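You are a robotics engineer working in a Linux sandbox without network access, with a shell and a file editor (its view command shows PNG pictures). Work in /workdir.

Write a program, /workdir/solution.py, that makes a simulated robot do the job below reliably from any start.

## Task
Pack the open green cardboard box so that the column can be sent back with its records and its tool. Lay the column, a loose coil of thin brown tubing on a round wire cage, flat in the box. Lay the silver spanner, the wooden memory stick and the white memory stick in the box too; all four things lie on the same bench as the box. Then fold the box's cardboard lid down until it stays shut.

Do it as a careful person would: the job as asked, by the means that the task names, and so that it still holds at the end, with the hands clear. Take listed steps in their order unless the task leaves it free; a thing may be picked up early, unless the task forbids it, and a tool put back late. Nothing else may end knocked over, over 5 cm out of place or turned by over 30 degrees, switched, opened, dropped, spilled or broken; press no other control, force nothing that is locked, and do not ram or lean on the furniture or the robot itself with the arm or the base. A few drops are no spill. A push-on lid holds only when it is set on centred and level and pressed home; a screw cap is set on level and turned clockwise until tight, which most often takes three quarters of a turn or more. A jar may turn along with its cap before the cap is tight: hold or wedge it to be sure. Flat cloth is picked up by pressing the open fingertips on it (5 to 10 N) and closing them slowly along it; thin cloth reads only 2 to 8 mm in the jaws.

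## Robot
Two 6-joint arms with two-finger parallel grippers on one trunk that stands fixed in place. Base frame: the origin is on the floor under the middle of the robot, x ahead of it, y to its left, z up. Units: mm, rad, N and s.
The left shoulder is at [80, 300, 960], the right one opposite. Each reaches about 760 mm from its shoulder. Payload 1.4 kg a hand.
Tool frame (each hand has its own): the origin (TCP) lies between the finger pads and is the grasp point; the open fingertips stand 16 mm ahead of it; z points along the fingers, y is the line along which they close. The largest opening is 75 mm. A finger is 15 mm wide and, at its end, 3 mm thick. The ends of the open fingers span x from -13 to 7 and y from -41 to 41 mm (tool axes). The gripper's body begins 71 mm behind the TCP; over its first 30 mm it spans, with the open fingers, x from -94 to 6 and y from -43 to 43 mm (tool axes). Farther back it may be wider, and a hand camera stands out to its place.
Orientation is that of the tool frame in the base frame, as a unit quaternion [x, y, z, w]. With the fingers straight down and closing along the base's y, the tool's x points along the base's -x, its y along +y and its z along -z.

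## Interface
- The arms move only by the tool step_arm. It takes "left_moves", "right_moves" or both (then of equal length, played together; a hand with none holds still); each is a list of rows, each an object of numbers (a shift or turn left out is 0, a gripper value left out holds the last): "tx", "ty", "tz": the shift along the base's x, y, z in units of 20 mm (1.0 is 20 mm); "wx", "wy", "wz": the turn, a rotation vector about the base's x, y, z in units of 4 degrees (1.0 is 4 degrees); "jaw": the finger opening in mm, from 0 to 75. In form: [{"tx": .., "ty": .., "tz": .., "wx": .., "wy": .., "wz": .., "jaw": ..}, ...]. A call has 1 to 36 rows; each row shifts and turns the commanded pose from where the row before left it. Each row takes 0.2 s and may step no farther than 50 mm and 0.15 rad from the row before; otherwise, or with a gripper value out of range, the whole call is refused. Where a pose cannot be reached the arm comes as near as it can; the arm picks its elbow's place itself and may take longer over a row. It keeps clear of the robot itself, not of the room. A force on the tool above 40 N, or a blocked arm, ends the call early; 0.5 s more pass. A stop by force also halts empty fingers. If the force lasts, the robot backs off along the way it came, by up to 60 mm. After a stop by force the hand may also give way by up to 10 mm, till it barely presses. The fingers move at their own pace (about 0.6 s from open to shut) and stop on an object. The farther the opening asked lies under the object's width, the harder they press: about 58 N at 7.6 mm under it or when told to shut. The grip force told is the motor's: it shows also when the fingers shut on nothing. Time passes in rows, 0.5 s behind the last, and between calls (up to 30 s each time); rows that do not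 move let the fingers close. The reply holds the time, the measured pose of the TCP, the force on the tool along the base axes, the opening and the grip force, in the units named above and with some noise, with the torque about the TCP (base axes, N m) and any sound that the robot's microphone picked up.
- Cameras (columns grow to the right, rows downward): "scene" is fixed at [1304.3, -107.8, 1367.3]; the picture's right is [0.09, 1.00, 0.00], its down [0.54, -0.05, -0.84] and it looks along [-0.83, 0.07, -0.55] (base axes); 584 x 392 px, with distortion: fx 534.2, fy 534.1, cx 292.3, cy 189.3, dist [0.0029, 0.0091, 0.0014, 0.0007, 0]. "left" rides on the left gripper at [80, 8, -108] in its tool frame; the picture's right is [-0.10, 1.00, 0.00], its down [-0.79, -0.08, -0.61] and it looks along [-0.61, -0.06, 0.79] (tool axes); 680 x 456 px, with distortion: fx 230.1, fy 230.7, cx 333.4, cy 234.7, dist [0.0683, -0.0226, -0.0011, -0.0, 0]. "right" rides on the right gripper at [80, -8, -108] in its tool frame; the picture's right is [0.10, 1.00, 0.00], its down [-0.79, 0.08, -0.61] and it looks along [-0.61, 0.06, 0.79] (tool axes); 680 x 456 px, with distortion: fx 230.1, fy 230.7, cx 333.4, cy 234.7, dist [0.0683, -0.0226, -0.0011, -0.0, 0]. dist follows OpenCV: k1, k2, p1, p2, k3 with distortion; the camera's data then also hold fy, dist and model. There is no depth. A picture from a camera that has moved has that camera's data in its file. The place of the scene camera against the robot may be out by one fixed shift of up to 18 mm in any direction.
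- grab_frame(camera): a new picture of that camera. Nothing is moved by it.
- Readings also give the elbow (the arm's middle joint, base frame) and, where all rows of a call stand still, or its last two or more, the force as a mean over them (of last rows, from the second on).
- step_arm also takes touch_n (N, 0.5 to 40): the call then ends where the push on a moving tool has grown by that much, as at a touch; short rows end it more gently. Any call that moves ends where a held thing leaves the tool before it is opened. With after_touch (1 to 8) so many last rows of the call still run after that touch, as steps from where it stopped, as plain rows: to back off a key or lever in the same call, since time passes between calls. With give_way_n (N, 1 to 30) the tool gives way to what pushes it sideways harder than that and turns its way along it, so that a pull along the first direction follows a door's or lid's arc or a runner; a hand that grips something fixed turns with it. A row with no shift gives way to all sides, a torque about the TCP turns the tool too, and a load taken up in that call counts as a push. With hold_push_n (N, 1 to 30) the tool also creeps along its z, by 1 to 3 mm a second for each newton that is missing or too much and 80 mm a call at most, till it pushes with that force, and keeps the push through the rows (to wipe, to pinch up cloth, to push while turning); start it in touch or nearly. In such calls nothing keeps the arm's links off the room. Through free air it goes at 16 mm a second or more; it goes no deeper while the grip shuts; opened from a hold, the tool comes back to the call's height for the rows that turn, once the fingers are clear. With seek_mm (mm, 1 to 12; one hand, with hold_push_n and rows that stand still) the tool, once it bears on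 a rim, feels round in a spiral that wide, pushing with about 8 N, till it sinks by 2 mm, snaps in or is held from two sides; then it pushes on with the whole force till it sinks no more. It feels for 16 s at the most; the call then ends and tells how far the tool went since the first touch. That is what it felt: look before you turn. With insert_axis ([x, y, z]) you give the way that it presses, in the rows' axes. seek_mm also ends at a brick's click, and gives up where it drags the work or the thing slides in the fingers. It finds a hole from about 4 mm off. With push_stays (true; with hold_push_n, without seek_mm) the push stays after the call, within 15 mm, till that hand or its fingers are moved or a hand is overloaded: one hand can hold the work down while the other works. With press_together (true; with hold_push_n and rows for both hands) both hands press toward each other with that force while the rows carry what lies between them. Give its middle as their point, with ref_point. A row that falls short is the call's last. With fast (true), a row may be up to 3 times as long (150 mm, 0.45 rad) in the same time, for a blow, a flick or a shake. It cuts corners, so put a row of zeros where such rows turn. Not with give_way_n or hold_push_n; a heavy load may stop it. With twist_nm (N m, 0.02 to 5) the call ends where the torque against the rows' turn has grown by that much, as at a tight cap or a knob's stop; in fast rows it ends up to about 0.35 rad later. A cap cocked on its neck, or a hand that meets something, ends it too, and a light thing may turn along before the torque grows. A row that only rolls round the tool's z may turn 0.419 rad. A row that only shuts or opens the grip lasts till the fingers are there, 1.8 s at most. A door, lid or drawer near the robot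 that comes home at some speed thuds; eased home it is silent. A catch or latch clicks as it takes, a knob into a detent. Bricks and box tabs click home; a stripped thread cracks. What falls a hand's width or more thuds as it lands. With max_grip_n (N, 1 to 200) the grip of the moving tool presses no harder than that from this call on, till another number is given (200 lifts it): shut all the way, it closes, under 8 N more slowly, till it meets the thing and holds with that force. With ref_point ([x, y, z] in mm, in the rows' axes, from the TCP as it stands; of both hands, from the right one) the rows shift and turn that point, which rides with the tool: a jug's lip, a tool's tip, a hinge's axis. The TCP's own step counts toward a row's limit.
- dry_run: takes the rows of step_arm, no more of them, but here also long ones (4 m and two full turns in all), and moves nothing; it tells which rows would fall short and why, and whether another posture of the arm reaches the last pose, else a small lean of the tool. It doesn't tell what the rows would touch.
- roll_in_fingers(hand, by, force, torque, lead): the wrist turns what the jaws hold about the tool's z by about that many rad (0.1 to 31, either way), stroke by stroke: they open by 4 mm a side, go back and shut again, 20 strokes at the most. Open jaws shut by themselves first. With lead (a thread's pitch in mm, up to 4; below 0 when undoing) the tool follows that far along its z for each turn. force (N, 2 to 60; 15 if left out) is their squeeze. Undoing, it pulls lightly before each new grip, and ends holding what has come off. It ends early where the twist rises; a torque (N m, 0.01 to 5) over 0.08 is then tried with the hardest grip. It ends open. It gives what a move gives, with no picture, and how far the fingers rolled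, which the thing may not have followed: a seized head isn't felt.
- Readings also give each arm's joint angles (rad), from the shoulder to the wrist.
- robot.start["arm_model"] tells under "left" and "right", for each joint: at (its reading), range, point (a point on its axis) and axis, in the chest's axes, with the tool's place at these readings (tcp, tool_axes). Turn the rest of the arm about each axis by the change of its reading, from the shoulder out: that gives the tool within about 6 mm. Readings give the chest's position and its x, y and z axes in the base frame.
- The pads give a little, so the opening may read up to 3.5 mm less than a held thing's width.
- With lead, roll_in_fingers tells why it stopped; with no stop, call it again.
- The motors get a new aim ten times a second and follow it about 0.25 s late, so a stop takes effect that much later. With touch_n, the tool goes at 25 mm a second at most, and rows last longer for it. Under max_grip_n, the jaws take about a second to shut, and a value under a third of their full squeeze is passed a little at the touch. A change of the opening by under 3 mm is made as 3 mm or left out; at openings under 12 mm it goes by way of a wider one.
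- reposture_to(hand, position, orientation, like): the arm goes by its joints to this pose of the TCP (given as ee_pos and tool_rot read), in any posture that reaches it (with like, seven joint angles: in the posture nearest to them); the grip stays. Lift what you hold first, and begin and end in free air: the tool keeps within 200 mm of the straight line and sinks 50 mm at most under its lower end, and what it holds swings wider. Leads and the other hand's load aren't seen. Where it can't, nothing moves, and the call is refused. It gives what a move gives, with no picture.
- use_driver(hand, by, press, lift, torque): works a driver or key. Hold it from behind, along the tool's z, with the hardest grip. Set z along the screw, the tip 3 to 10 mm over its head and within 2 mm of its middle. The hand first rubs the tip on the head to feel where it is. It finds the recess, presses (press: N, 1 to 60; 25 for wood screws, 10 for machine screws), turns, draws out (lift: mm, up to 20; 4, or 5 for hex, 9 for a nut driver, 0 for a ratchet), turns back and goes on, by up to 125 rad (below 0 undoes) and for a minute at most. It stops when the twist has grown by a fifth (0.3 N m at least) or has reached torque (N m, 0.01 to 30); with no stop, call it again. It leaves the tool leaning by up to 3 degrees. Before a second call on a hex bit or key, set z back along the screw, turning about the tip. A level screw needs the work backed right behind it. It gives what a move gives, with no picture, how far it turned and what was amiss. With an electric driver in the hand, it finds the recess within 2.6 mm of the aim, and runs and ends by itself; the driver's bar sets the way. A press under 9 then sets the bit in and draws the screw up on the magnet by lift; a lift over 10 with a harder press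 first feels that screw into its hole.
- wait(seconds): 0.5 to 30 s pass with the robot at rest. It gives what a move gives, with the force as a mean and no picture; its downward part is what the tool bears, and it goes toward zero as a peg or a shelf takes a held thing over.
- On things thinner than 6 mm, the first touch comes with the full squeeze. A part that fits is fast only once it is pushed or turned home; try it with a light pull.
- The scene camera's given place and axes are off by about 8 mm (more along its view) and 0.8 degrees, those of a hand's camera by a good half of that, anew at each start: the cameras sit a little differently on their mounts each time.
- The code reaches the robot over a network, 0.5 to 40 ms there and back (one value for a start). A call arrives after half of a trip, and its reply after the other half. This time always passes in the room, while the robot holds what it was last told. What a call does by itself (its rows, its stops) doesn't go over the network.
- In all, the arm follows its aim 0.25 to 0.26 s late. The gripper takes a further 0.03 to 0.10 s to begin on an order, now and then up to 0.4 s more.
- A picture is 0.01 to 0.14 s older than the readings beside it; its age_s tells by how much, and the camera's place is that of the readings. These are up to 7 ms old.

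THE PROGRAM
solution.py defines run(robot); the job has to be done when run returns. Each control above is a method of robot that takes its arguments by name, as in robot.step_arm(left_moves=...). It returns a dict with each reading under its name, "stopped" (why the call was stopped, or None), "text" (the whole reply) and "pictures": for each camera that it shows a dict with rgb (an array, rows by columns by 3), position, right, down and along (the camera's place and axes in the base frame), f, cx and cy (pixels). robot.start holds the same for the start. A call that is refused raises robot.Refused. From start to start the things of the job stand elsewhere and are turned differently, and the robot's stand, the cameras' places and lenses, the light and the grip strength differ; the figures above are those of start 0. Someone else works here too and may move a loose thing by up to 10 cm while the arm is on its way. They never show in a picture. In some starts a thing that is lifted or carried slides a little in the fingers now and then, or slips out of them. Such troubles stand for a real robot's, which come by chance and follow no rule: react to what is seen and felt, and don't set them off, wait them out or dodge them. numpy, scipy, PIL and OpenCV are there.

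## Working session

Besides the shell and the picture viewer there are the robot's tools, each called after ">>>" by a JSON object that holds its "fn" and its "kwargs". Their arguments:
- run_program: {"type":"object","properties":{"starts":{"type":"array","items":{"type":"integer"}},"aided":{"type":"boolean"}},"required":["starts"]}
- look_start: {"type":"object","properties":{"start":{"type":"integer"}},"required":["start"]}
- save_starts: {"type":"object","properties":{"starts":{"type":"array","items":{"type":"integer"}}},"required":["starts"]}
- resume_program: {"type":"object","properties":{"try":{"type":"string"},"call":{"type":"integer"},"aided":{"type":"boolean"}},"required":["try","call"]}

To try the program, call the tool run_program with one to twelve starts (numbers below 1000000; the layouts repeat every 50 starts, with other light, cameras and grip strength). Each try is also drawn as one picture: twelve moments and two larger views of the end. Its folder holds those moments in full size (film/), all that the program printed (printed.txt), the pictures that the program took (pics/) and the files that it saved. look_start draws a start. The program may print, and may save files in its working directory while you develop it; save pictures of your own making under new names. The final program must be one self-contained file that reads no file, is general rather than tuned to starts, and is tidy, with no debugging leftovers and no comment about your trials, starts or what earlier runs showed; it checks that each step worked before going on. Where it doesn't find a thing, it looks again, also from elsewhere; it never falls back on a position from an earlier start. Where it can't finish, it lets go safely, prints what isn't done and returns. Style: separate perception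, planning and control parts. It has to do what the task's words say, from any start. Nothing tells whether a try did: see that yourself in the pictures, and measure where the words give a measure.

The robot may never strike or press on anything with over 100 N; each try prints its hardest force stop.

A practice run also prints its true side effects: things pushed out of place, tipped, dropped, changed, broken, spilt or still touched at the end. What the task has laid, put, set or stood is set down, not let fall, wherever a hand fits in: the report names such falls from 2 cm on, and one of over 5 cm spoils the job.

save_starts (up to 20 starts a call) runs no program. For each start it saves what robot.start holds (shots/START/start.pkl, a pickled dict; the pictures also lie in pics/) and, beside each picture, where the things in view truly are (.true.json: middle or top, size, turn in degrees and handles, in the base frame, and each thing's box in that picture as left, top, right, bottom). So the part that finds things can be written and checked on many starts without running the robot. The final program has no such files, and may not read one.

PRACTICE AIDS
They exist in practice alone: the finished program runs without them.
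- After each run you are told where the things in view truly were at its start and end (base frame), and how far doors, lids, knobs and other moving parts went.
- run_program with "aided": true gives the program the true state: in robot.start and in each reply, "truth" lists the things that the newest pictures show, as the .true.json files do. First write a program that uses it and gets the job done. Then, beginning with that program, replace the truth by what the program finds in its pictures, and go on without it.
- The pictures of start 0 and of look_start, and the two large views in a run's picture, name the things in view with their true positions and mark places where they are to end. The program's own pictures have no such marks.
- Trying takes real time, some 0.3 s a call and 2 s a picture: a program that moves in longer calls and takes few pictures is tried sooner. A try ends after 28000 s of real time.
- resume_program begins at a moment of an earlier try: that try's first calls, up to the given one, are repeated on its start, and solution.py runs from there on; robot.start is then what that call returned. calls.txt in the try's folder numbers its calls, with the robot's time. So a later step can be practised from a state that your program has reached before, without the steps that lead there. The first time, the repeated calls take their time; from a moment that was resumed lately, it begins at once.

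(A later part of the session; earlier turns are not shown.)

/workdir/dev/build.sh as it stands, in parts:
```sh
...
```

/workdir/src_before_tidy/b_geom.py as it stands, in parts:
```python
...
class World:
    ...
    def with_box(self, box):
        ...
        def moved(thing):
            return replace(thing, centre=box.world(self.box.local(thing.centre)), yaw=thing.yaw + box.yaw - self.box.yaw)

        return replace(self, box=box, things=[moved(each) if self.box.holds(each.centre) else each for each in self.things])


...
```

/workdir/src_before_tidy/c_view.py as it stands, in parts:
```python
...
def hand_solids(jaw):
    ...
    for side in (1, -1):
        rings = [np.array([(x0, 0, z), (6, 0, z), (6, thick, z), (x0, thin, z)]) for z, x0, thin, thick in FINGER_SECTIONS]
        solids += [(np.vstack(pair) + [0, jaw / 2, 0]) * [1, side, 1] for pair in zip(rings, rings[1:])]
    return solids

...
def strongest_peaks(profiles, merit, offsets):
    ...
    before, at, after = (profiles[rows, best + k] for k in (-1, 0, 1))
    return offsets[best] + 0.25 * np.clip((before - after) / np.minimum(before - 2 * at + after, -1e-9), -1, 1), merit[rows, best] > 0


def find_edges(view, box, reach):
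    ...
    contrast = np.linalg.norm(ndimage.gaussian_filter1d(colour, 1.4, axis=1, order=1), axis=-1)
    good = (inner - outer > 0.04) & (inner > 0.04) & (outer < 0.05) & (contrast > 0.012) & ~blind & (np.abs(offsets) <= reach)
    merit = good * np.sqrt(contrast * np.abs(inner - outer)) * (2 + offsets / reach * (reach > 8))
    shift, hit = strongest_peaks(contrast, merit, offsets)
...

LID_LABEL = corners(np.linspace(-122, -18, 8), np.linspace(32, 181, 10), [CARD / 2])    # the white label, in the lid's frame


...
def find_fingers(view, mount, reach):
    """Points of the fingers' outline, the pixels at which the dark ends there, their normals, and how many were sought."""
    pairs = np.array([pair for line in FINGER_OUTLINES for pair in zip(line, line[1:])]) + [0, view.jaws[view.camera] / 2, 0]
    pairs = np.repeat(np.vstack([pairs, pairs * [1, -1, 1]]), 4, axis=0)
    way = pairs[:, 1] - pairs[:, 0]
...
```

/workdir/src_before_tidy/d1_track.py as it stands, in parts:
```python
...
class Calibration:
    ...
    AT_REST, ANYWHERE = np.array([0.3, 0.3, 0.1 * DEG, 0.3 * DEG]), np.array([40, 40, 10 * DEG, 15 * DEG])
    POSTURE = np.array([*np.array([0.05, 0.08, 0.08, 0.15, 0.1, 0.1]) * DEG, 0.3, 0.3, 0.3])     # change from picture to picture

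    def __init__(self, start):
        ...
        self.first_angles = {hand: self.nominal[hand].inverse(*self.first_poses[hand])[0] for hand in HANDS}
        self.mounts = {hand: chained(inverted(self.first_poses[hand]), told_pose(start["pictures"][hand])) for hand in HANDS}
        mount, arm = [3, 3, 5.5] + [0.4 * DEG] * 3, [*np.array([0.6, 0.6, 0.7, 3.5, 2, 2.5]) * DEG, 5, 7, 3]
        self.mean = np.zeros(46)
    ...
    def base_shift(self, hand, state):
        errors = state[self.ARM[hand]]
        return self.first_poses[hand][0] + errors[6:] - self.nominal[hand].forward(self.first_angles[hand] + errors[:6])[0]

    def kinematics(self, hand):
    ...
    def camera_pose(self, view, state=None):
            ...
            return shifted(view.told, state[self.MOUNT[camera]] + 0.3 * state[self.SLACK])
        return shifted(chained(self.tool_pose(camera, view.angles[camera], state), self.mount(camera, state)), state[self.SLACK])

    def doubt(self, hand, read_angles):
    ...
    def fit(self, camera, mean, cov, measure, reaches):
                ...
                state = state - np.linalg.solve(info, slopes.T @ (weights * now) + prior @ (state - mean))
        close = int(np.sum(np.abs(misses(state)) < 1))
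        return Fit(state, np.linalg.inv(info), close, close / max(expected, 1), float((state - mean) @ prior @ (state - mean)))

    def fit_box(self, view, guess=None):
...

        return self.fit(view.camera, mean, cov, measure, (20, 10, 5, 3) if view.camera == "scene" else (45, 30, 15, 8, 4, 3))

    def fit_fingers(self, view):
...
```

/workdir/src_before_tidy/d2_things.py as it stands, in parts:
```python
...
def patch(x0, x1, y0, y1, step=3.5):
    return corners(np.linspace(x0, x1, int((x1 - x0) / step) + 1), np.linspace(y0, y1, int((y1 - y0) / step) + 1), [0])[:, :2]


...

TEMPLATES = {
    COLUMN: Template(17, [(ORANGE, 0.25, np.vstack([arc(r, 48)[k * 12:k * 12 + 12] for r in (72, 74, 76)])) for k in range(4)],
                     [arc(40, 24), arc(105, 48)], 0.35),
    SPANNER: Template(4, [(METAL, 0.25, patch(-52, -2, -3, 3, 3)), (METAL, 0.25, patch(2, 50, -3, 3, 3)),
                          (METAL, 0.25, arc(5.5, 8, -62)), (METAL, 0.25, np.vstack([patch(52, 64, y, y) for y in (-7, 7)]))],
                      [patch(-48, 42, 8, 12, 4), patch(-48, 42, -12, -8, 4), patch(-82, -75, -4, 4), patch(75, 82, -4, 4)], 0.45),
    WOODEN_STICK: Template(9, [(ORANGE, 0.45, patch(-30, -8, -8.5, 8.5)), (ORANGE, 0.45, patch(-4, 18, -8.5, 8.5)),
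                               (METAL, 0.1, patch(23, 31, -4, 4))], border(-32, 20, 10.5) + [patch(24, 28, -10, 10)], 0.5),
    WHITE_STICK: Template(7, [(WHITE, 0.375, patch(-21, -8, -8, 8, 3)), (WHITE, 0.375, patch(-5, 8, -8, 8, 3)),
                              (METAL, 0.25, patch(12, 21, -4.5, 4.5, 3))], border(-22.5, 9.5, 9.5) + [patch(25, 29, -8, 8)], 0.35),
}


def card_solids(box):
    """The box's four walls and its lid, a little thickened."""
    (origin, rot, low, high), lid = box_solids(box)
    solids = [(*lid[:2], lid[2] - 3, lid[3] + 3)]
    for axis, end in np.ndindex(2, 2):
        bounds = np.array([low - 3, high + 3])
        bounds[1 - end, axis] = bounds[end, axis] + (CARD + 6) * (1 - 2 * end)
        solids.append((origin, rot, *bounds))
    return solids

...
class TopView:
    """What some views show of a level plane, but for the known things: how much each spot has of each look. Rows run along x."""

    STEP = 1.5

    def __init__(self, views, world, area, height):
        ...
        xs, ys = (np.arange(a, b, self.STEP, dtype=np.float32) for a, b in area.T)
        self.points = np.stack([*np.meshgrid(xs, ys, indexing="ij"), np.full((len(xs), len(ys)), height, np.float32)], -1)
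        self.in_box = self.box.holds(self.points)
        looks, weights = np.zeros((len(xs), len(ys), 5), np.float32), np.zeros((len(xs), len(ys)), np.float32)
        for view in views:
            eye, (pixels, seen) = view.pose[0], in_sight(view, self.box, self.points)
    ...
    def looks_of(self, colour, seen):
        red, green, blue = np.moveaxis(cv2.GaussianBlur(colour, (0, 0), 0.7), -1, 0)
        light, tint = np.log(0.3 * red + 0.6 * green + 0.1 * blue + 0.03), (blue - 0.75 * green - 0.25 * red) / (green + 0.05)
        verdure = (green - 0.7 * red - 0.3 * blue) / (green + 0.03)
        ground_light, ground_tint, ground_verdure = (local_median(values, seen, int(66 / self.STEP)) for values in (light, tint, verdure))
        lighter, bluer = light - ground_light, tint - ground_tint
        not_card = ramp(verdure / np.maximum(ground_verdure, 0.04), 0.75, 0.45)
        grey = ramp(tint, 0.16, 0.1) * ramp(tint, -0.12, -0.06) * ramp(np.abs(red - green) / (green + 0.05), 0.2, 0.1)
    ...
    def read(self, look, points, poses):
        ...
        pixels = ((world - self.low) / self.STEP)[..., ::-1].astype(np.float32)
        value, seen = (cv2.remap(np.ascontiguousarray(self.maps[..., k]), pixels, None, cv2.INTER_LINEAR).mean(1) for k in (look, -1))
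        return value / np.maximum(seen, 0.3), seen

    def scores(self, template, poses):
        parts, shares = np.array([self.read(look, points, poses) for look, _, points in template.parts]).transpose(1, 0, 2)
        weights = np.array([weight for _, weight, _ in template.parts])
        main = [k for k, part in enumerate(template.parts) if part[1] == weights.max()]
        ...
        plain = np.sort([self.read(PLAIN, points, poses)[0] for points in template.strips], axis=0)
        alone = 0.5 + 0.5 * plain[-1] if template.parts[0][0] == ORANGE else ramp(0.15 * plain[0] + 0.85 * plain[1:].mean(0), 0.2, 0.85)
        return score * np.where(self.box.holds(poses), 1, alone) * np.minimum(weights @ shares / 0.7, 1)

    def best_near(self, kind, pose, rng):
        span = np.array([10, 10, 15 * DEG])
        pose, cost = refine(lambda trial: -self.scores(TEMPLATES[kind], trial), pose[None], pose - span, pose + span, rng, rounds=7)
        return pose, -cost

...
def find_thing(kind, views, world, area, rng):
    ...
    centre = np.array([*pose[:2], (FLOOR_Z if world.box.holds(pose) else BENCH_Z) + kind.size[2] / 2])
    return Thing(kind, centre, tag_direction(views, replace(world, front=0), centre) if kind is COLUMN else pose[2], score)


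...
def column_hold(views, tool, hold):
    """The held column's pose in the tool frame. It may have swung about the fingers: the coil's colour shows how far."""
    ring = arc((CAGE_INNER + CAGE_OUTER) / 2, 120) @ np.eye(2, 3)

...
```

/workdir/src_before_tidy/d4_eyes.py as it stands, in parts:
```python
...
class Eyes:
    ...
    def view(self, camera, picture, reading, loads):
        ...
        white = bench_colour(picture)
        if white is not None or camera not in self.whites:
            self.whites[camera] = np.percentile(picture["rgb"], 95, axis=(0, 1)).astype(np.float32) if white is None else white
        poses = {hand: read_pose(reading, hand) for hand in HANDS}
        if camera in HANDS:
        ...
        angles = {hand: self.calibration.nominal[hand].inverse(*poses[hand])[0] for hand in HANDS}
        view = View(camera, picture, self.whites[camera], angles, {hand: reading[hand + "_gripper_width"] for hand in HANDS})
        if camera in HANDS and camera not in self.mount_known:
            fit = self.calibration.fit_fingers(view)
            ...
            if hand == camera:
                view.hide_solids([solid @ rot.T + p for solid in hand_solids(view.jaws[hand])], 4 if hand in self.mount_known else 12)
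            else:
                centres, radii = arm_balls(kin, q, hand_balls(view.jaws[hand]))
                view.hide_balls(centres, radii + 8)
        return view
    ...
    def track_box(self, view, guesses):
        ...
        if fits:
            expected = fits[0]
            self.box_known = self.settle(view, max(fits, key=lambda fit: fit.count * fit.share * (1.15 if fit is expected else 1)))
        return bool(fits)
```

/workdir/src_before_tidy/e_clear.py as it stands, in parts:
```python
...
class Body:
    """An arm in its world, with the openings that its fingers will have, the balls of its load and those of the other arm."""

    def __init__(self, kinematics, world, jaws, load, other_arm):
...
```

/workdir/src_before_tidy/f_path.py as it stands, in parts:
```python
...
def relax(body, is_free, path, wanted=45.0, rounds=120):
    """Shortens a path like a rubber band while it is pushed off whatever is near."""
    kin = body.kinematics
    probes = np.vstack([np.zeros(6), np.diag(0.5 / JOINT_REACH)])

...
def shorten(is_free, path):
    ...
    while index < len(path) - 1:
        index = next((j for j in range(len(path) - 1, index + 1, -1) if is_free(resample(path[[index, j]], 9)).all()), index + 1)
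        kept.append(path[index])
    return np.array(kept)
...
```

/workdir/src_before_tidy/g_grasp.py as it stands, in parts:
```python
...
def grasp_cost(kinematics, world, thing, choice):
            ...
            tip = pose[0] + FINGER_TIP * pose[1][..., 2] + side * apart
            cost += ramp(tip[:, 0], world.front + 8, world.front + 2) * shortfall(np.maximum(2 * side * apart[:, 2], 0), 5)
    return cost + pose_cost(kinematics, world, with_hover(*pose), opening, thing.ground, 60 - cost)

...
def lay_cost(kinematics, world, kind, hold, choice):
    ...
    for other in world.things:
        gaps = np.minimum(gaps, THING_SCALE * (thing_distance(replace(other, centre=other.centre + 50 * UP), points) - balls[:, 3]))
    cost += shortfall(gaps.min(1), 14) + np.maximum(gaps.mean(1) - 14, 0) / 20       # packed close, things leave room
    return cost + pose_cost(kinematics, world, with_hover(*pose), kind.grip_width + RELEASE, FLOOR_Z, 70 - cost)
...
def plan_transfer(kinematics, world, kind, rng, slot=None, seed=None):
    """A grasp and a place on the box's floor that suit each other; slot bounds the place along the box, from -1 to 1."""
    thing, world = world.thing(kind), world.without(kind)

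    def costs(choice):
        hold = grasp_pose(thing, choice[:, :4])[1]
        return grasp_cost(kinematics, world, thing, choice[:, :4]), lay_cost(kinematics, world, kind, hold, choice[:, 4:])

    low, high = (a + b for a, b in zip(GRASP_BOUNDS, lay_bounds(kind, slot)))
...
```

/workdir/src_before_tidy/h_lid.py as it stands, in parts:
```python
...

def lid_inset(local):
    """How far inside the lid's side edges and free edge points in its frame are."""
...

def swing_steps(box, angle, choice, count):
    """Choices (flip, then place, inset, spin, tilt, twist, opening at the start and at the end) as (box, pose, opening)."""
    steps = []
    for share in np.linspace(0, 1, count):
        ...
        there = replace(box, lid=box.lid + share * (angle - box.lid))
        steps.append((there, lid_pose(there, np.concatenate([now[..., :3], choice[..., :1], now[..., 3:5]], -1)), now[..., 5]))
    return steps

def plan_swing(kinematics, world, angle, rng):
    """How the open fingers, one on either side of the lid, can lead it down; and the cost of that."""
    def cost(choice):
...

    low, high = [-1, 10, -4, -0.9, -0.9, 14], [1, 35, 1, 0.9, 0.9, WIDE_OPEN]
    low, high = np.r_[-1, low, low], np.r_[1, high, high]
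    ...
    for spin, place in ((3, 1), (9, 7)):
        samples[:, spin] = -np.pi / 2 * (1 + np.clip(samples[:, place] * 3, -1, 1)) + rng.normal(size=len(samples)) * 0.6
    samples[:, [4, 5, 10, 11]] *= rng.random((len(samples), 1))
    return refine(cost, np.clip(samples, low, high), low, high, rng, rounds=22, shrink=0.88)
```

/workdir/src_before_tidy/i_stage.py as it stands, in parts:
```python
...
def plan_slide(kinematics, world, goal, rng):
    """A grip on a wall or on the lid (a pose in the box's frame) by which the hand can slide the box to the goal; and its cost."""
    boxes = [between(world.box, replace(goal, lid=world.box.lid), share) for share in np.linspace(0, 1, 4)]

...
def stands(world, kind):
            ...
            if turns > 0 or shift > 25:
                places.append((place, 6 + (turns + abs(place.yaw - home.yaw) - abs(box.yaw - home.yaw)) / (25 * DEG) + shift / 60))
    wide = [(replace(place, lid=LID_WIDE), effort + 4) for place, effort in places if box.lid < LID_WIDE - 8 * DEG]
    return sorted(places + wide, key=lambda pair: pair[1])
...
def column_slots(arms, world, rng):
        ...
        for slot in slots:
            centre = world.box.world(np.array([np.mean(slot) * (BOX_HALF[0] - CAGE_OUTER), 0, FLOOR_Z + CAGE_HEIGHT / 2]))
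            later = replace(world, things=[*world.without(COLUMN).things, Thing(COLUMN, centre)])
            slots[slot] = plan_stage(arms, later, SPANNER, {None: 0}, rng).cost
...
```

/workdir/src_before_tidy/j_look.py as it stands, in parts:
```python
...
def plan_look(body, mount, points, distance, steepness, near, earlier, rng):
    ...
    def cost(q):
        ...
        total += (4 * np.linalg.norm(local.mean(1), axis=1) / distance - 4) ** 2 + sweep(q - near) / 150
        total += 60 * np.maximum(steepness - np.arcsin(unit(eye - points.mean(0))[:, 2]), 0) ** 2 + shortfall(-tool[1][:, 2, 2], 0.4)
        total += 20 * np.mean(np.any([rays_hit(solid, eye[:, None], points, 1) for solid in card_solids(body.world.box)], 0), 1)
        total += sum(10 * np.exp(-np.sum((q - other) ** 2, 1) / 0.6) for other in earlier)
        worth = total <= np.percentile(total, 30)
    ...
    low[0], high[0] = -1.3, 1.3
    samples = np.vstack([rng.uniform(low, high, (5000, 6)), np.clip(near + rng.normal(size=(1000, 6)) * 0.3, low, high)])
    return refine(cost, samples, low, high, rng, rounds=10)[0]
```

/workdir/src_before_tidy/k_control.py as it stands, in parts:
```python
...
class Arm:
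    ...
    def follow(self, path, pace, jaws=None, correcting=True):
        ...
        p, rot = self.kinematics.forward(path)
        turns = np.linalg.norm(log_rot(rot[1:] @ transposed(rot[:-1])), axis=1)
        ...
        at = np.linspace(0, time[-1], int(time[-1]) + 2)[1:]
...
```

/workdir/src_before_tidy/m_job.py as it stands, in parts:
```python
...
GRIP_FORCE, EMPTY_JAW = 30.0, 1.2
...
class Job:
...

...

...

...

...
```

```bash
cd /workdir && cat > /tmp/tidy1.py <<'EOF'
import sys; sys.path.insert(0,'/workdir/dev')
from ed import *
sub('b_geom.py', '''            return replace(thing, centre=box.world(self.box.local(thing.centre)), yaw=thing.yaw + box.yaw - self.box.yaw)

        return replace(self, box=box, things=[moved(each) if self.box.holds(each.centre) else each for each in self.things])
''', '''            centre = box.world(self.box.local(thing.centre))
            return replace(thing, centre=centre, yaw=thing.yaw + box.yaw - self.box.yaw)

        things = [moved(thing) if self.box.holds(thing.centre) else thing for thing in self.things]
        return replace(self, box=box, things=things)
''')
sub('c_view.py', '''        rings = [np.array([(x0, 0, z), (6, 0, z), (6, thick, z), (x0, thin, z)]) for z, x0, thin, thick in FINGER_SECTIONS]
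''', '''        rings = [np.array([(x, 0, z), (6, 0, z), (6, thick, z), (x, thin, z)]) for z, x, thin, thick in FINGER_SECTIONS]
''')
sub('c_view.py', '''    return offsets[best] + 0.25 * np.clip((before - after) / np.minimum(before - 2 * at + after, -1e-9), -1, 1), merit[rows, best] > 0
''', '''    vertex = np.clip((before - after) / np.minimum(before - 2 * at + after, -1e-9), -1, 1)
    return offsets[best] + 0.25 * vertex, merit[rows, best] > 0
''')
sub('c_view.py', '''    good = (inner - outer > 0.04) & (inner > 0.04) & (outer < 0.05) & (contrast > 0.012) & ~blind & (np.abs(offsets) <= reach)
''', '''    is_step = (inner - outer > 0.04) & (inner > 0.04) & (outer < 0.05) & (contrast > 0.012)
    good = is_step & ~blind & (np.abs(offsets) <= reach)
''')
sub('c_view.py', '''LID_LABEL = corners(np.linspace(-122, -18, 8), np.linspace(32, 181, 10), [CARD / 2])    # the white label, in the lid's frame
''', '''# Points of the white label on the lid, in the lid's frame.
LID_LABEL = corners(np.linspace(-122, -18, 8), np.linspace(32, 181, 10), [CARD / 2])
''')
sub('c_view.py', '''    """Points of the fingers' outline, the pixels at which the dark ends there, their normals, and how many were sought."""
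    pairs = np.array([pair for line in FINGER_OUTLINES for pair in zip(line, line[1:])]) + [0, view.jaws[view.camera] / 2, 0]
''', '''    """Points of the fingers' outline, the pixels at which the dark ends there, their normals, and the number sought."""
    pairs = np.array([pair for line in FINGER_OUTLINES for pair in zip(line, line[1:])])
    pairs += [0, view.jaws[view.camera] / 2, 0]
''')
sub('d1_track.py', '''    POSTURE = np.array([*np.array([0.05, 0.08, 0.08, 0.15, 0.1, 0.1]) * DEG, 0.3, 0.3, 0.3])     # change from picture to picture
''', '''    POSTURE = np.r_[np.radians([0.05, 0.08, 0.08, 0.15, 0.1, 0.1]), 0.3, 0.3, 0.3]      # drift from picture to picture
''')
sub('d1_track.py', '''        self.mounts = {hand: chained(inverted(self.first_poses[hand]), told_pose(start["pictures"][hand])) for hand in HANDS}
''', '''        self.mounts = {hand: chained(inverted(pose), told_pose(start["pictures"][hand]))
                       for hand, pose in self.first_poses.items()}
''')
sub('d1_track.py', '''        return self.first_poses[hand][0] + errors[6:] - self.nominal[hand].forward(self.first_angles[hand] + errors[:6])[0]
''', '''        unshifted = self.nominal[hand].forward(self.first_angles[hand] + errors[:6])[0]
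        return self.first_poses[hand][0] + errors[6:] - unshifted
''')
sub('d1_track.py', '''        return shifted(chained(self.tool_pose(camera, view.angles[camera], state), self.mount(camera, state)), state[self.SLACK])
''', '''        tool = self.tool_pose(camera, view.angles[camera], state)
        return shifted(chained(tool, self.mount(camera, state)), state[self.SLACK])
''')
sub('d1_track.py', '''        close = int(np.sum(np.abs(misses(state)) < 1))
        return Fit(state, np.linalg.inv(info), close, close / max(expected, 1), float((state - mean) @ prior @ (state - mean)))
''', '''        close, surprise = int(np.sum(np.abs(misses(state)) < 1)), float((state - mean) @ prior @ (state - mean))
        return Fit(state, np.linalg.inv(info), close, close / max(expected, 1), surprise)
''')
sub('d1_track.py', '''        return self.fit(view.camera, mean, cov, measure, (20, 10, 5, 3) if view.camera == "scene" else (45, 30, 15, 8, 4, 3))
''', '''        reaches = (20, 10, 5, 3) if view.camera == "scene" else (45, 30, 15, 8, 4, 3)
        return self.fit(view.camera, mean, cov, measure, reaches)
''')
sub('d2_things.py', '''    return corners(np.linspace(x0, x1, int((x1 - x0) / step) + 1), np.linspace(y0, y1, int((y1 - y0) / step) + 1), [0])[:, :2]
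''', '''    xs, ys = (np.linspace(a, b, int((b - a) / step) + 1) for a, b in ((x0, x1), (y0, y1)))
    return corners(xs, ys, [0])[:, :2]
''')
between('d2_things.py', 'TEMPLATES = {', '\n\ndef card_solids', '''TEMPLATES = {
    COLUMN: Template(
        height=17, threshold=0.35,
        parts=[(ORANGE, 0.25, np.vstack([arc(r, 48)[k * 12:k * 12 + 12] for r in (72, 74, 76)])) for k in range(4)],
        strips=[arc(40, 24), arc(105, 48)]),
    SPANNER: Template(
        height=4, threshold=0.45,
        parts=[(METAL, 0.25, patch(-52, -2, -3, 3, 3)), (METAL, 0.25, patch(2, 50, -3, 3, 3)),
               (METAL, 0.25, arc(5.5, 8, -62)), (METAL, 0.25, np.vstack([patch(52, 64, y, y) for y in (-7, 7)]))],
        strips=[patch(-48, 42, 8, 12, 4), patch(-48, 42, -12, -8, 4), patch(-82, -75, -4, 4), patch(75, 82, -4, 4)]),
    WOODEN_STICK: Template(
        height=9, threshold=0.5,
        parts=[(ORANGE, 0.45, patch(-30, -8, -8.5, 8.5)), (ORANGE, 0.45, patch(-4, 18, -8.5, 8.5)),
               (METAL, 0.1, patch(23, 31, -4, 4))],
        strips=border(-32, 20, 10.5) + [patch(24, 28, -10, 10)]),
    WHITE_STICK: Template(
        height=7, threshold=0.35,
        parts=[(WHITE, 0.375, patch(-21, -8, -8, 8, 3)), (WHITE, 0.375, patch(-5, 8, -8, 8, 3)),
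               (METAL, 0.25, patch(12, 21, -4.5, 4.5, 3))],
        strips=border(-22.5, 9.5, 9.5) + [patch(25, 29, -8, 8)]),
}
''')
sub('d2_things.py', '''    """What some views show of a level plane, but for the known things: how much each spot has of each look. Rows run along x."""
''', '''    """What some views show of a level plane, but for the known things: how much each spot has of each look.

    The maps' rows run along x; their last layer tells what was seen at all."""
''')
sub('d2_things.py', '''        self.points = np.stack([*np.meshgrid(xs, ys, indexing="ij"), np.full((len(xs), len(ys)), height, np.float32)], -1)
        self.in_box = self.box.holds(self.points)
        looks, weights = np.zeros((len(xs), len(ys), 5), np.float32), np.zeros((len(xs), len(ys)), np.float32)
''', '''        shape = len(xs), len(ys)
        self.points = np.stack([*np.meshgrid(xs, ys, indexing="ij"), np.full(shape, height, np.float32)], -1)
        self.in_box = self.box.holds(self.points)
        looks, weights = np.zeros((*shape, 5), np.float32), np.zeros(shape, np.float32)
''')
sub('d2_things.py', '''        light, tint = np.log(0.3 * red + 0.6 * green + 0.1 * blue + 0.03), (blue - 0.75 * green - 0.25 * red) / (green + 0.05)
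''', '''        light = np.log(0.3 * red + 0.6 * green + 0.1 * blue + 0.03)
        tint = (blue - 0.75 * green - 0.25 * red) / (green + 0.05)
''')
sub('d2_things.py', '''        ground_light, ground_tint, ground_verdure = (local_median(values, seen, int(66 / self.STEP)) for values in (light, tint, verdure))
''', '''        ground_light, ground_tint, ground_verdure = (
            local_median(values, seen, int(66 / self.STEP)) for values in (light, tint, verdure))
''')
sub('d2_things.py', '''        value, seen = (cv2.remap(np.ascontiguousarray(self.maps[..., k]), pixels, None, cv2.INTER_LINEAR).mean(1) for k in (look, -1))
''', '''        layers = (np.ascontiguousarray(self.maps[..., k]) for k in (look, -1))
        value, seen = (cv2.remap(layer, pixels, None, cv2.INTER_LINEAR).mean(1) for layer in layers)
''')
sub('d2_things.py', '''        parts, shares = np.array([self.read(look, points, poses) for look, _, points in template.parts]).transpose(1, 0, 2)
''', '''        parts, shares = np.stack([self.read(look, points, poses) for look, _, points in template.parts], 1)
''')
sub('d2_things.py', '''        alone = 0.5 + 0.5 * plain[-1] if template.parts[0][0] == ORANGE else ramp(0.15 * plain[0] + 0.85 * plain[1:].mean(0), 0.2, 0.85)
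''', '''        if template.parts[0][0] == ORANGE:
            alone = 0.5 + 0.5 * plain[-1]
        else:
            alone = ramp(0.15 * plain[0] + 0.85 * plain[1:].mean(0), 0.2, 0.85)
''')
sub('d2_things.py', '''        span = np.array([10, 10, 15 * DEG])
        pose, cost = refine(lambda trial: -self.scores(TEMPLATES[kind], trial), pose[None], pose - span, pose + span, rng, rounds=7)
''', '''        template, span = TEMPLATES[kind], np.array([10, 10, 15 * DEG])
        pose, cost = refine(lambda poses: -self.scores(template, poses), pose[None], pose - span, pose + span, rng, 7)
''')
sub('d2_things.py', '''    return Thing(kind, centre, tag_direction(views, replace(world, front=0), centre) if kind is COLUMN else pose[2], score)
''', '''    yaw = tag_direction(views, replace(world, front=0), centre) if kind is COLUMN else pose[2]
    return Thing(kind, centre, yaw, score)
''')
sub('d2_things.py', '''    """The held column's pose in the tool frame. It may have swung about the fingers: the coil's colour shows how far."""
''', '''    """The held column's pose in the tool frame. The coil's colour shows how far it has swung about the fingers."""
''')
sub('d4_eyes.py', '''        if white is not None or camera not in self.whites:
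            self.whites[camera] = np.percentile(picture["rgb"], 95, axis=(0, 1)).astype(np.float32) if white is None else white
''', '''        if white is not None:
            self.whites[camera] = white
        elif camera not in self.whites:
            self.whites[camera] = np.percentile(picture["rgb"], 95, axis=(0, 1)).astype(np.float32)
''')
sub('d4_eyes.py', '''        view = View(camera, picture, self.whites[camera], angles, {hand: reading[hand + "_gripper_width"] for hand in HANDS})
''', '''        jaws = {hand: reading[hand + "_gripper_width"] for hand in HANDS}
        view = View(camera, picture, self.whites[camera], angles, jaws)
''')
sub('d4_eyes.py', '''                view.hide_solids([solid @ rot.T + p for solid in hand_solids(view.jaws[hand])], 4 if hand in self.mount_known else 12)
            else:
                centres, radii = arm_balls(kin, q, hand_balls(view.jaws[hand]))
''', '''                solids = [solid @ rot.T + p for solid in hand_solids(jaws[hand])]
                view.hide_solids(solids, 4 if hand in self.mount_known else 12)
            else:
                centres, radii = arm_balls(kin, q, hand_balls(jaws[hand]))
''')
sub('d4_eyes.py', '''            expected = fits[0]
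            self.box_known = self.settle(view, max(fits, key=lambda fit: fit.count * fit.share * (1.15 if fit is expected else 1)))
''', '''            best = max(fits, key=lambda fit: fit.count * fit.share * (1.15 if fit is fits[0] else 1))
            self.box_known = self.settle(view, best)
''')
sub('e_clear.py', '''    """An arm in its world, with the openings that its fingers will have, the balls of its load and those of the other arm."""
''', '''    """An arm in its world, with the openings that its fingers will have, its load's balls and the other arm's."""
''')
sub('f_path.py', '''        index = next((j for j in range(len(path) - 1, index + 1, -1) if is_free(resample(path[[index, j]], 9)).all()), index + 1)
''', '''        farther = range(len(path) - 1, index + 1, -1)
        index = next((j for j in farther if is_free(resample(path[[index, j]], 9)).all()), index + 1)
''')
sub('g_grasp.py', '''            cost += ramp(tip[:, 0], world.front + 8, world.front + 2) * shortfall(np.maximum(2 * side * apart[:, 2], 0), 5)
''', '''            beyond = ramp(tip[:, 0], world.front + 8, world.front + 2)
            cost += beyond * shortfall(np.maximum(2 * side * apart[:, 2], 0), 5)
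''')
sub('g_grasp.py', '''        gaps = np.minimum(gaps, THING_SCALE * (thing_distance(replace(other, centre=other.centre + 50 * UP), points) - balls[:, 3]))
''', '''        tall = replace(other, centre=other.centre + 50 * UP)
        gaps = np.minimum(gaps, THING_SCALE * (thing_distance(tall, points) - balls[:, 3]))
''')
sub('g_grasp.py', '''    """A grasp and a place on the box's floor that suit each other; slot bounds the place along the box, from -1 to 1."""
''', '''    """A grasp and a place on the box's floor that suit each other; slot bounds the place along the box (-1 to 1)."""
''')
sub('g_grasp.py', '''        hold = grasp_pose(thing, choice[:, :4])[1]
        return grasp_cost(kinematics, world, thing, choice[:, :4]), lay_cost(kinematics, world, kind, hold, choice[:, 4:])
''', '''        grasp, lay = choice[:, :4], choice[:, 4:]
        hold = grasp_pose(thing, grasp)[1]
        return grasp_cost(kinematics, world, thing, grasp), lay_cost(kinematics, world, kind, hold, lay)
''')
sub('h_lid.py', '''    """Choices (flip, then place, inset, spin, tilt, twist, opening at the start and at the end) as (box, pose, opening)."""
''', '''    """Choices as steps (box, pose, opening) of a swing of the lid.

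    A choice is the flip, then (place, inset, spin, tilt, twist, opening) at the start and the same at the end."""
''')
sub('h_lid.py', '''        steps.append((there, lid_pose(there, np.concatenate([now[..., :3], choice[..., :1], now[..., 3:5]], -1)), now[..., 5]))
''', '''        pose = lid_pose(there, np.concatenate([now[..., :3], choice[..., :1], now[..., 3:5]], -1))
        steps.append((there, pose, now[..., 5]))
''')
between('h_lid.py', 'def lid_inset', 'def swing_steps', '''def lid_inset(box, points):
    """How far inside the lid's side edges and free edge points are."""
    origin, rot = box.lid_frame()
    local = (points - origin) @ rot
    return np.minimum(BOX_HALF[0] - np.abs(local[..., 0]), LID_LENGTH - local[..., 1])


''')
between('h_lid.py', '    """How the open fingers, one on either side', '    low, high = [-1, 10', '''    """How the open fingers, one on either side of the lid, can lead it to an angle; and the cost of that."""
    def cost(choice):
        folds = swing_steps(world.box, angle, choice, 6)
        hold = np.min([lid_inset(box, p + 12 * rot[..., 2] + side * jaw[:, None] * rot[..., 1])
                       for box, (p, rot), jaw in folds for side in (0.5, -0.5)], 0)
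        out = -np.max([lid_inset(box, backed_off(pose, LID_APPROACH - FINGER_TIP)[0])
                       for box, pose, _ in (folds[0], folds[-1])], 0)
        steps = [(replace(world, box=box), pose, jaw, 5, 5) for box, pose, jaw in folds]
        first, last = steps[0], steps[-1]
        steps = [(first[0], backed_off(first[1]), first[2], 8, 10), *steps,
                 (last[0], backed_off(last[1]), last[2], 5, 5)]
        wander, play = 30 * (choice[:, 1] - choice[:, 7]) ** 2, choice[:, 6] / 30 + choice[:, 12] / 10
        return steps_cost(kinematics, steps, shortfall(hold, 18) + shortfall(out, 5) + wander + play)

''')
sub('h_lid.py', '''        samples[:, spin] = -np.pi / 2 * (1 + np.clip(samples[:, place] * 3, -1, 1)) + rng.normal(size=len(samples)) * 0.6
''', '''        inward = -np.pi / 2 * (1 + np.clip(samples[:, place] * 3, -1, 1))
        samples[:, spin] = inward + rng.normal(size=len(samples)) * 0.6
''')
sub('i_stage.py', '''    """A grip on a wall or on the lid (a pose in the box's frame) by which the hand can slide the box to the goal; and its cost."""
''', '''    """A grip on a wall or on the lid (a pose in the box's frame) by which to slide the box to the goal; its cost."""
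''')
sub('i_stage.py', '''                places.append((place, 6 + (turns + abs(place.yaw - home.yaw) - abs(box.yaw - home.yaw)) / (25 * DEG) + shift / 60))
''', '''                turns_back = abs(place.yaw - home.yaw) - abs(box.yaw - home.yaw)
                places.append((place, 6 + (turns + turns_back) / (25 * DEG) + shift / 60))
''')
sub('i_stage.py', '''            centre = world.box.world(np.array([np.mean(slot) * (BOX_HALF[0] - CAGE_OUTER), 0, FLOOR_Z + CAGE_HEIGHT / 2]))
''', '''            along = np.mean(slot) * (BOX_HALF[0] - CAGE_OUTER)
            centre = world.box.world(np.array([along, 0, FLOOR_Z + CAGE_HEIGHT / 2]))
''')
sub('j_look.py', '''        total += 60 * np.maximum(steepness - np.arcsin(unit(eye - points.mean(0))[:, 2]), 0) ** 2 + shortfall(-tool[1][:, 2, 2], 0.4)
        total += 20 * np.mean(np.any([rays_hit(solid, eye[:, None], points, 1) for solid in card_solids(body.world.box)], 0), 1)
''', '''        elevation = np.arcsin(unit(eye - points.mean(0))[:, 2])
        total += 60 * np.maximum(steepness - elevation, 0) ** 2 + shortfall(-tool[1][:, 2, 2], 0.4)
        total += 20 * np.mean(np.any([rays_hit(solid, eye[:, None], points, 1) for solid in card], 0), 1)
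''')
sub('j_look.py', '''    kin = body.kinematics
''', '''    kin, card = body.kinematics, card_solids(body.world.box)
''')
sub('j_look.py', '''    samples = np.vstack([rng.uniform(low, high, (5000, 6)), np.clip(near + rng.normal(size=(1000, 6)) * 0.3, low, high)])
    return refine(cost, samples, low, high, rng, rounds=10)[0]
''', '''    anywhere, nearby = rng.uniform(low, high, (5000, 6)), np.clip(near + rng.normal(size=(1000, 6)) * 0.3, low, high)
    return refine(cost, np.vstack([anywhere, nearby]), low, high, rng, rounds=10)[0]
''')
sub('k_control.py', '''        turns = np.linalg.norm(log_rot(rot[1:] @ transposed(rot[:-1])), axis=1)
        time = np.r_[0, np.cumsum(np.maximum(np.linalg.norm(np.diff(p, axis=0), axis=1) / pace, turns / np.minimum(pace / 160, 0.1)) + 1e-6)]
''', '''        shifts = np.linalg.norm(np.diff(p, axis=0), axis=1)
        turns = np.linalg.norm(log_rot(rot[1:] @ transposed(rot[:-1])), axis=1)
        time = np.r_[0, np.cumsum(np.maximum(shifts / pace, turns / np.minimum(pace / 160, 0.1)) + 1e-6)]      # in rows
''')
sub('m_job.py', '''        self.left_in_box = {}                   # for kinds that last left the fingers inside the box: whether they were set down
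''', '''        self.left_in_box = {}                   # for kinds that left the fingers in the box: whether they were set down
''')
sub('m_job.py', '''        self.travel(hand, plan_look(self.body(hand, WIDE_OPEN), mount, points, distance, steepness, near, earlier, self.rng), WIDE_OPEN)
''', '''        goal = plan_look(self.body(hand, WIDE_OPEN), mount, points, distance, steepness, near, earlier, self.rng)
        self.travel(hand, goal, WIDE_OPEN)
''')
sub('m_job.py', '''        """Looks closely for a thing within reach of where it should be, if need be from two sides; whether it was found."""
''', '''        """Whether a close look, or one from another side, finds a thing within reach of where it should be."""
''')
sub('m_job.py', '''            if self.spot(kind, [view], around(self.things[kind].centre, reach + kind.size[0] / 2)):
''', '''            if self.spot_near(kind, [view], reach):
''')
sub('m_job.py', '''        return thing is not None

''', '''        return thing is not None

    def spot_near(self, kind, views, reach):
        return self.spot(kind, views, around(self.things[kind].centre, reach + kind.size[0] / 2))

''')
between('m_job.py', '    def seek(self', '        self.mistaken.clear()', '''    def seek(self, kind):
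        """Whether a thing is found: near where it was, else anywhere on the bench, else by a look from other places."""
        views = [self.look_at_scene()] + [self.look_from(hand) for hand in HANDS]
        known = [each for each in SEEK_ORDER if each in self.things]
        loose = [each for each in known if each is kind or not self.box.holds(self.things[each].centre)]
        seen = [each for each in loose if self.spot_near(each, views, MOVED_AT_MOST)]
        if kind in seen or (kind in known and self.inspect(kind, MOVED_AT_MOST)):
            return True
        if self.spot(kind, views, work_area(self.front)):
            return True
        for hand in sorted(HANDS, reverse=kind is not COLUMN):
            for x, y in ((self.box.x, self.box.y * SIDES[hand]), *LOOKOUTS):
                points = corners((x - 50, x + 50), np.array([y - 50, y + 50]) * SIDES[hand], [FLOOR_Z + 5])
                if self.spot(kind, [self.peer(hand, points, 260)], work_area(self.front)):
                    return True
''')
sub('m_job.py', '''PLAIN_LIKENESS = 0.58 ''', '''MOVED_AT_MOST = 120.0                   # so far from where it was last seen is a thing looked for first
PLAIN_LIKENESS = 0.58 ''')
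sub('m_job.py', '''        """Brings an arm to joint angles, or with halt to the last roomy place before them. The opening changes on the way."""
''', '''        """Brings an arm to joint angles, or with halt to the last roomy place before them; jaw is set on the way."""
''')
sub('m_job.py', '''        """Brings a hand near to a pose at the box and gives the views from there; makes sure that the box has not been moved."""
''', '''        """Brings a hand near to a pose at the box, makes sure that the box has stayed, and gives the views."""
''')
sub('m_job.py', '''        """Gets a thing to lie in the box, from wherever it is. One that has fallen in is laid anew if it can be taken."""
''', '''        """Gets a thing to lie in the box, from wherever it is. One that fell in is laid anew if it can be taken."""
''')
sub('m_job.py', '''                    return self.remarks.append(f"The {kind.name} went into the box and is nowhere else, but it is hidden.")
''', '''                    return self.remarks.append(f"The {kind.name} went into the box, but it is hidden there.")
''')
sub('m_job.py', '''            error = misplacement(thing, [self.look_at_scene(), self.look_from(hand)], self.world.without(kind), self.rng)
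            if error is not None:
                across = turn(2, plan.grasp[0] - grasp_skew(thing, plan.grasp))[:, 1]       # from here this is seen best
''', '''            views = [self.look_at_scene(), self.look_from(hand)]
            error = misplacement(thing, views, self.world.without(kind), self.rng)
            if error is not None:
                across = turn(2, plan.grasp[0] - grasp_skew(thing, plan.grasp))[:, 1]   # this is seen best from here
''')
EOF
cat dev/ed.py; python /tmp/tidy1.py && awk '{ if (length($0) > 120) print FILENAME":"FNR": "$0 }' src/*.py
```

```text
import re
def sub(path, old, new, count=1):
    s = open('/workdir/src/' + path).read()
    assert s.count(old) >= 1, (path, old)
    assert count == 0 or s.count(old) == count, (path, old, s.count(old))
    open('/workdir/src/' + path, 'w').write(s.replace(old, new))
def between(path, start, end, new):
    s = open('/workdir/src/' + path).read()
    i = s.index(start); j = s.index(end, i + 1) if end else len(s)
    open('/workdir/src/' + path, 'w').write(s[:i] + new + s[j:])
```

```bash
cd /workdir && cat src_before_tidy/[a-z]*.py > dev/lib_old.py && dev/build.sh && cat > dev/lint.py <<'EOF'
import ast, re, sys, builtins, symtable
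src = open('/workdir/solution.py').read(); tree = ast.parse(src)
words = re.findall(r'[A-Za-z_]\w*', re.sub(r'"""(.|\n)*?"""|#.*', '', src))
from collections import Counter
c = Counter(words)
defs = set()
for n in ast.walk(tree):
    if isinstance(n, (ast.FunctionDef, ast.ClassDef)): defs.add(n.name)
    if isinstance(n, ast.Name) and isinstance(n.ctx, ast.Store): defs.add(n.id)
    if isinstance(n, ast.Attribute) and isinstance(n.ctx, ast.Store): defs.add(n.attr)
    if isinstance(n, ast.alias): defs.add(n.asname or n.name)
print('used once:', sorted(d for d in defs if c[d] <= 1))
# unused locals / arguments
for f in ast.walk(tree):
    if isinstance(f, ast.FunctionDef):
        loads = {n.id for n in ast.walk(f) if isinstance(n, ast.Name) and isinstance(n.ctx, ast.Load)}
        stores = {n.id for n in ast.walk(f) if isinstance(n, ast.Name) and isinstance(n.ctx, ast.Store)} | {a.arg for a in f.args.args}
        u = stores - loads - {'_', 'self'}
        if u: print('unused in', f.name, u)
top = symtable.symtable(src, 's', 'exec'); G = {s.get_name() for s in top.get_symbols() if s.is_assigned() or s.is_imported() or s.is_namespace()}
def walk(t):
    for s in t.get_symbols():
        if s.is_global() and s.get_name() not in G and not hasattr(builtins, s.get_name()): print('undefined', t.get_name(), s.get_name())
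    for ch in t.get_children(): walk(ch)
walk(top)
print(len(src.split('\n')), 'lines; longest', max(map(len, src.split('\n'))))
for i, l in enumerate(src.split('\n')):
    if l.rstrip() != l: print('trailing', i + 1)
if re.search(r'\n\n\n\n', src): print('3+ blank lines', len(re.findall(r'\n\n\n\n', src)))
EOF
python dev/lint.py; sed -n 1,60p dev/logs.py
```

```text
used once: []
2266 lines; longest 120
from lib import *
import pickle,glob,sys
NAMES = {COLUMN: 'capillary column', SPANNER: '10 mm spanner', WOODEN_STICK: 'wooden memory stick', WHITE_STICK: 'white memory stick'}
BYNAME={k.name:k for k in KINDS}
def tbox(th):
    l, b = th.get('column box lid'), th.get('column box')
    return Box(b['centre'][0], b['centre'][1], b['yaw'] * DEG, l['now'] * DEG)
def tt(th,kind):
    t = th.get(NAMES[kind])
    return t and Thing(kind, np.array(t['centre'], float), (t['yaw'] + (0 if 'spanner' in t['name'] else 90)) * DEG)
class Run:
    def __init__(s,name):
        s.dir='/workdir/runs/'+name;s.log,s.start=pickle.load(open(s.dir+'/log.pkl','rb'))
    def rgb(s,n): return cv2.imdecode(s.log[n-1][1]['rgb'],1)
    def view(s,n,after=True):
        cam,pic,reading,th,mean,cov,loads,things=s.log[n-1]
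        if after and n<len(s.log): mean,cov=s.log[n][4:6]
        E=Eyes(s.start);E.calibration.mean,E.calibration.cov=mean.copy(),cov.copy();E.mount_known=set(HANDS);E.box_known=True
        for c,p,*_ in s.log[:n]:
            if c==cam and ('white' not in p):
                p['white']=bench_colour(dict(p,rgb=cv2.imdecode(p['rgb'],1)))
            if c==cam and p['white'] is not None: E.whites[cam]=p['white']
        L={h:Load(BYNAME[k],hold,None,None,None).balls for h,(k,hold) in loads.items()}
        s.E,s.th,s.things=E,th,{BYNAME[k]:Thing(BYNAME[k],*v) for k,v in things.items()}
        return E.view(cam,dict(pic,rgb=s.rgb(n)),reading,L)
def sheet(ims,cols,path,scale=1):
    h=max(i.shape[0] for i in ims);w=max(i.shape[1] for i in ims)
    ims=[np.pad(i,((0,h-i.shape[0]),(0,w-i.shape[1]),(0,0))) for i in ims]
    ims+=[0*ims[0]]*(-len(ims)%cols)
    im=np.vstack([np.hstack(ims[k:k+cols]) for k in range(0,len(ims),cols)])
    cv2.imwrite(path,cv2.resize(im,None,fx=scale,fy=scale,interpolation=cv2.INTER_AREA)[...,::-1])
if __name__=='__main__':
    r=Run(sys.argv[1]);ims=[]
    for n in sys.argv[2:]:
        im=r.rgb(int(n)).copy();cv2.putText(im,n,(5,20),0,.7,(255,255,0),2);ims.append(im)
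    sheet(ims,2 if len(ims)<=4 else 3,'/workdir/view/s.png',1 if len(ims)<=4 else .75)
```

```bash
cd /workdir/dev && cat > equiv.py <<'EOF'
import sys, pickle, importlib, numpy as np, cv2
from dataclasses import astuple
def go(name, run):
    L = importlib.import_module(name)
    log, start = pickle.load(open(f'/workdir/runs/{run}/log.pkl', 'rb'))
    E = L.Eyes(start); out = []; views = []
    for cam, pic, reading, *_ in log[:9]:
        v = E.view(cam, dict(pic, rgb=cv2.imdecode(pic['rgb'], 1)), reading, {})
        E.track_box(v, []) if cam == 'scene' else E.follow_box(v)
        views.append(v)
    out += list(E.calibration.mean)
    rng = np.random.default_rng(0)
    front = L.bench_front(views, E.box); w = L.World(E.box, [], front, E.box)
    for k in L.SEEK_ORDER:
        t = L.find_thing(k, views, w, L.work_area(front), rng)
        if t: w.things.append(t); out += [*t.centre, t.yaw, t.likeness]
    arms = {h: E.calibration.kinematics(h) for h in L.HANDS}
    s = L.plan_stage(arms, w, L.COLUMN, L.column_slots(arms, w, rng), rng); out += [*astuple(s.box), s.cost]
    c, cost = L.plan_swing(arms['left'], w, L.LID_LET_GO, rng); out += [*c, cost]
    q = E.calibration.first_angles
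    body = L.Body(arms['left'], w, (75,), None, L.arm_balls(arms['right'], q['right'], L.WHOLE_HAND))
    g = L.plan_look(body, E.calibration.mounts['left'], w.things[0].centre[None], 200, 1., q['left'], [], rng); out += list(g)
    out += list(L.plan_path(body, q['left'], g, rng).ravel())
    return np.array(out)
for run in sys.argv[1:]:
    a, b = go('lib_old', run), go('lib', run)
    print(run, a.shape, b.shape, np.abs(a - b).max() if a.shape == b.shape else None)
EOF
OMP_NUM_THREADS=1 python equiv.py 024_start107 024_start110
```

```text
Still running in the background as job /tmp/bash_jobs.1000/e50d3e22bcb3 (pid 8817).
```

```bash
cat /tmp/bash_jobs.1000/e50d3e22bcb3/stdout /tmp/bash_jobs.1000/e50d3e22bcb3/stderr; ps aux --sort=-%cpu | head -5; free -m
```

```text
USER       PID %CPU %MEM    VSZ   RSS TTY      STAT START   TIME COMMAND
root      1725  0.5  0.0      0     0 ?        I    06:08   2:12 [kdamond.0]
root         1  0.4  0.3  66740 14468 ?        S<Ll 05:33   1:47 /process_api --firecracker-init --addr 0.0.0.0:2024 --max-ws-buffer-size 32768 --block-local-connections --log-vsock-port 5002 --control-vsock-port 5001 --listen-vsock-port 2024 --tcp-readiness-only --auth-required
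               total        used        free      shared  buff/cache   available
Mem:            3984         531        3394          13         301        3453
Swap:              0           0           0
```

```bash
kill -- -$(cat /tmp/bash_jobs.1000/e50d3e22bcb3/pid); cd /workdir/dev && sed -i '1a import faulthandler; faulthandler.dump_traceback_later(60, repeat=True)' equiv.py && OMP_NUM_THREADS=1 timeout 200 python -u equiv.py 024_start107 2>&1 | head -60
```

```text
Timeout (0:01:00)!
Thread 0x00007ffac3ca7780 (most recent call first):
  File "/workdir/dev/lib_old.py", line 272 in <genexpr>
  <invalid frame>
Timeout (0:01:00)!
Thread 0x00007ffac3ca7780 (most recent call first):
  File "/workdir/dev/lib_old.py", line 1061 in arm_balls
  File "/workdir/dev/lib_old.py", line 1235 in pose_cost
  File "/workdir/dev/lib_old.py", line 1319 in lay_cost
  File "/workdir/dev/lib_old.py", line 1359 in costs
  File "/workdir/dev/lib_old.py", line 1368 in <lambda>
  File "/workdir/dev/lib_old.py", line 108 in refine
  File "/workdir/dev/lib_old.py", line 1368 in plan_transfer
  File "/workdir/dev/lib_old.py", line 1606 in plan_stage
  File "/workdir/dev/lib_old.py", line 1620 in column_slots
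  File "/workdir/dev/equiv.py", line 19 in go
  File "/workdir/dev/equiv.py", line 27 in <module>
Timeout (0:01:00)!
Thread 0x00007ffac3ca7780 (most recent call first):
  File "/workdir/dev/lib_old.py", line 1073 in world_gaps
  File "/workdir/dev/lib_old.py", line 1237 in pose_cost
  File "/workdir/dev/lib_old.py", line 1292 in grasp_cost
  File "/workdir/dev/lib_old.py", line 1359 in costs
  File "/workdir/dev/lib_old.py", line 1368 in <lambda>
  File "/workdir/dev/lib_old.py", line 102 in refine
  File "/workdir/dev/lib_old.py", line 1368 in plan_transfer
  File "/workdir/dev/lib_old.py", line 1606 in plan_stage
  File "/workdir/dev/equiv.py", line 19 in go
  File "/workdir/dev/equiv.py", line 27 in <module>
```

```bash
cd /workdir/dev && sed -i '/faulthandler/d' equiv.py && (OMP_NUM_THREADS=1 nohup python -u equiv.py 024_start100 024_start110 > /tmp/equiv.txt 2>&1 &) ; cd /workdir && dev/build.sh dev/dbg.py && tail -2 runs/024_start*/trace.txt | grep real
```

```text
tail: option used in invalid context -- 2
```

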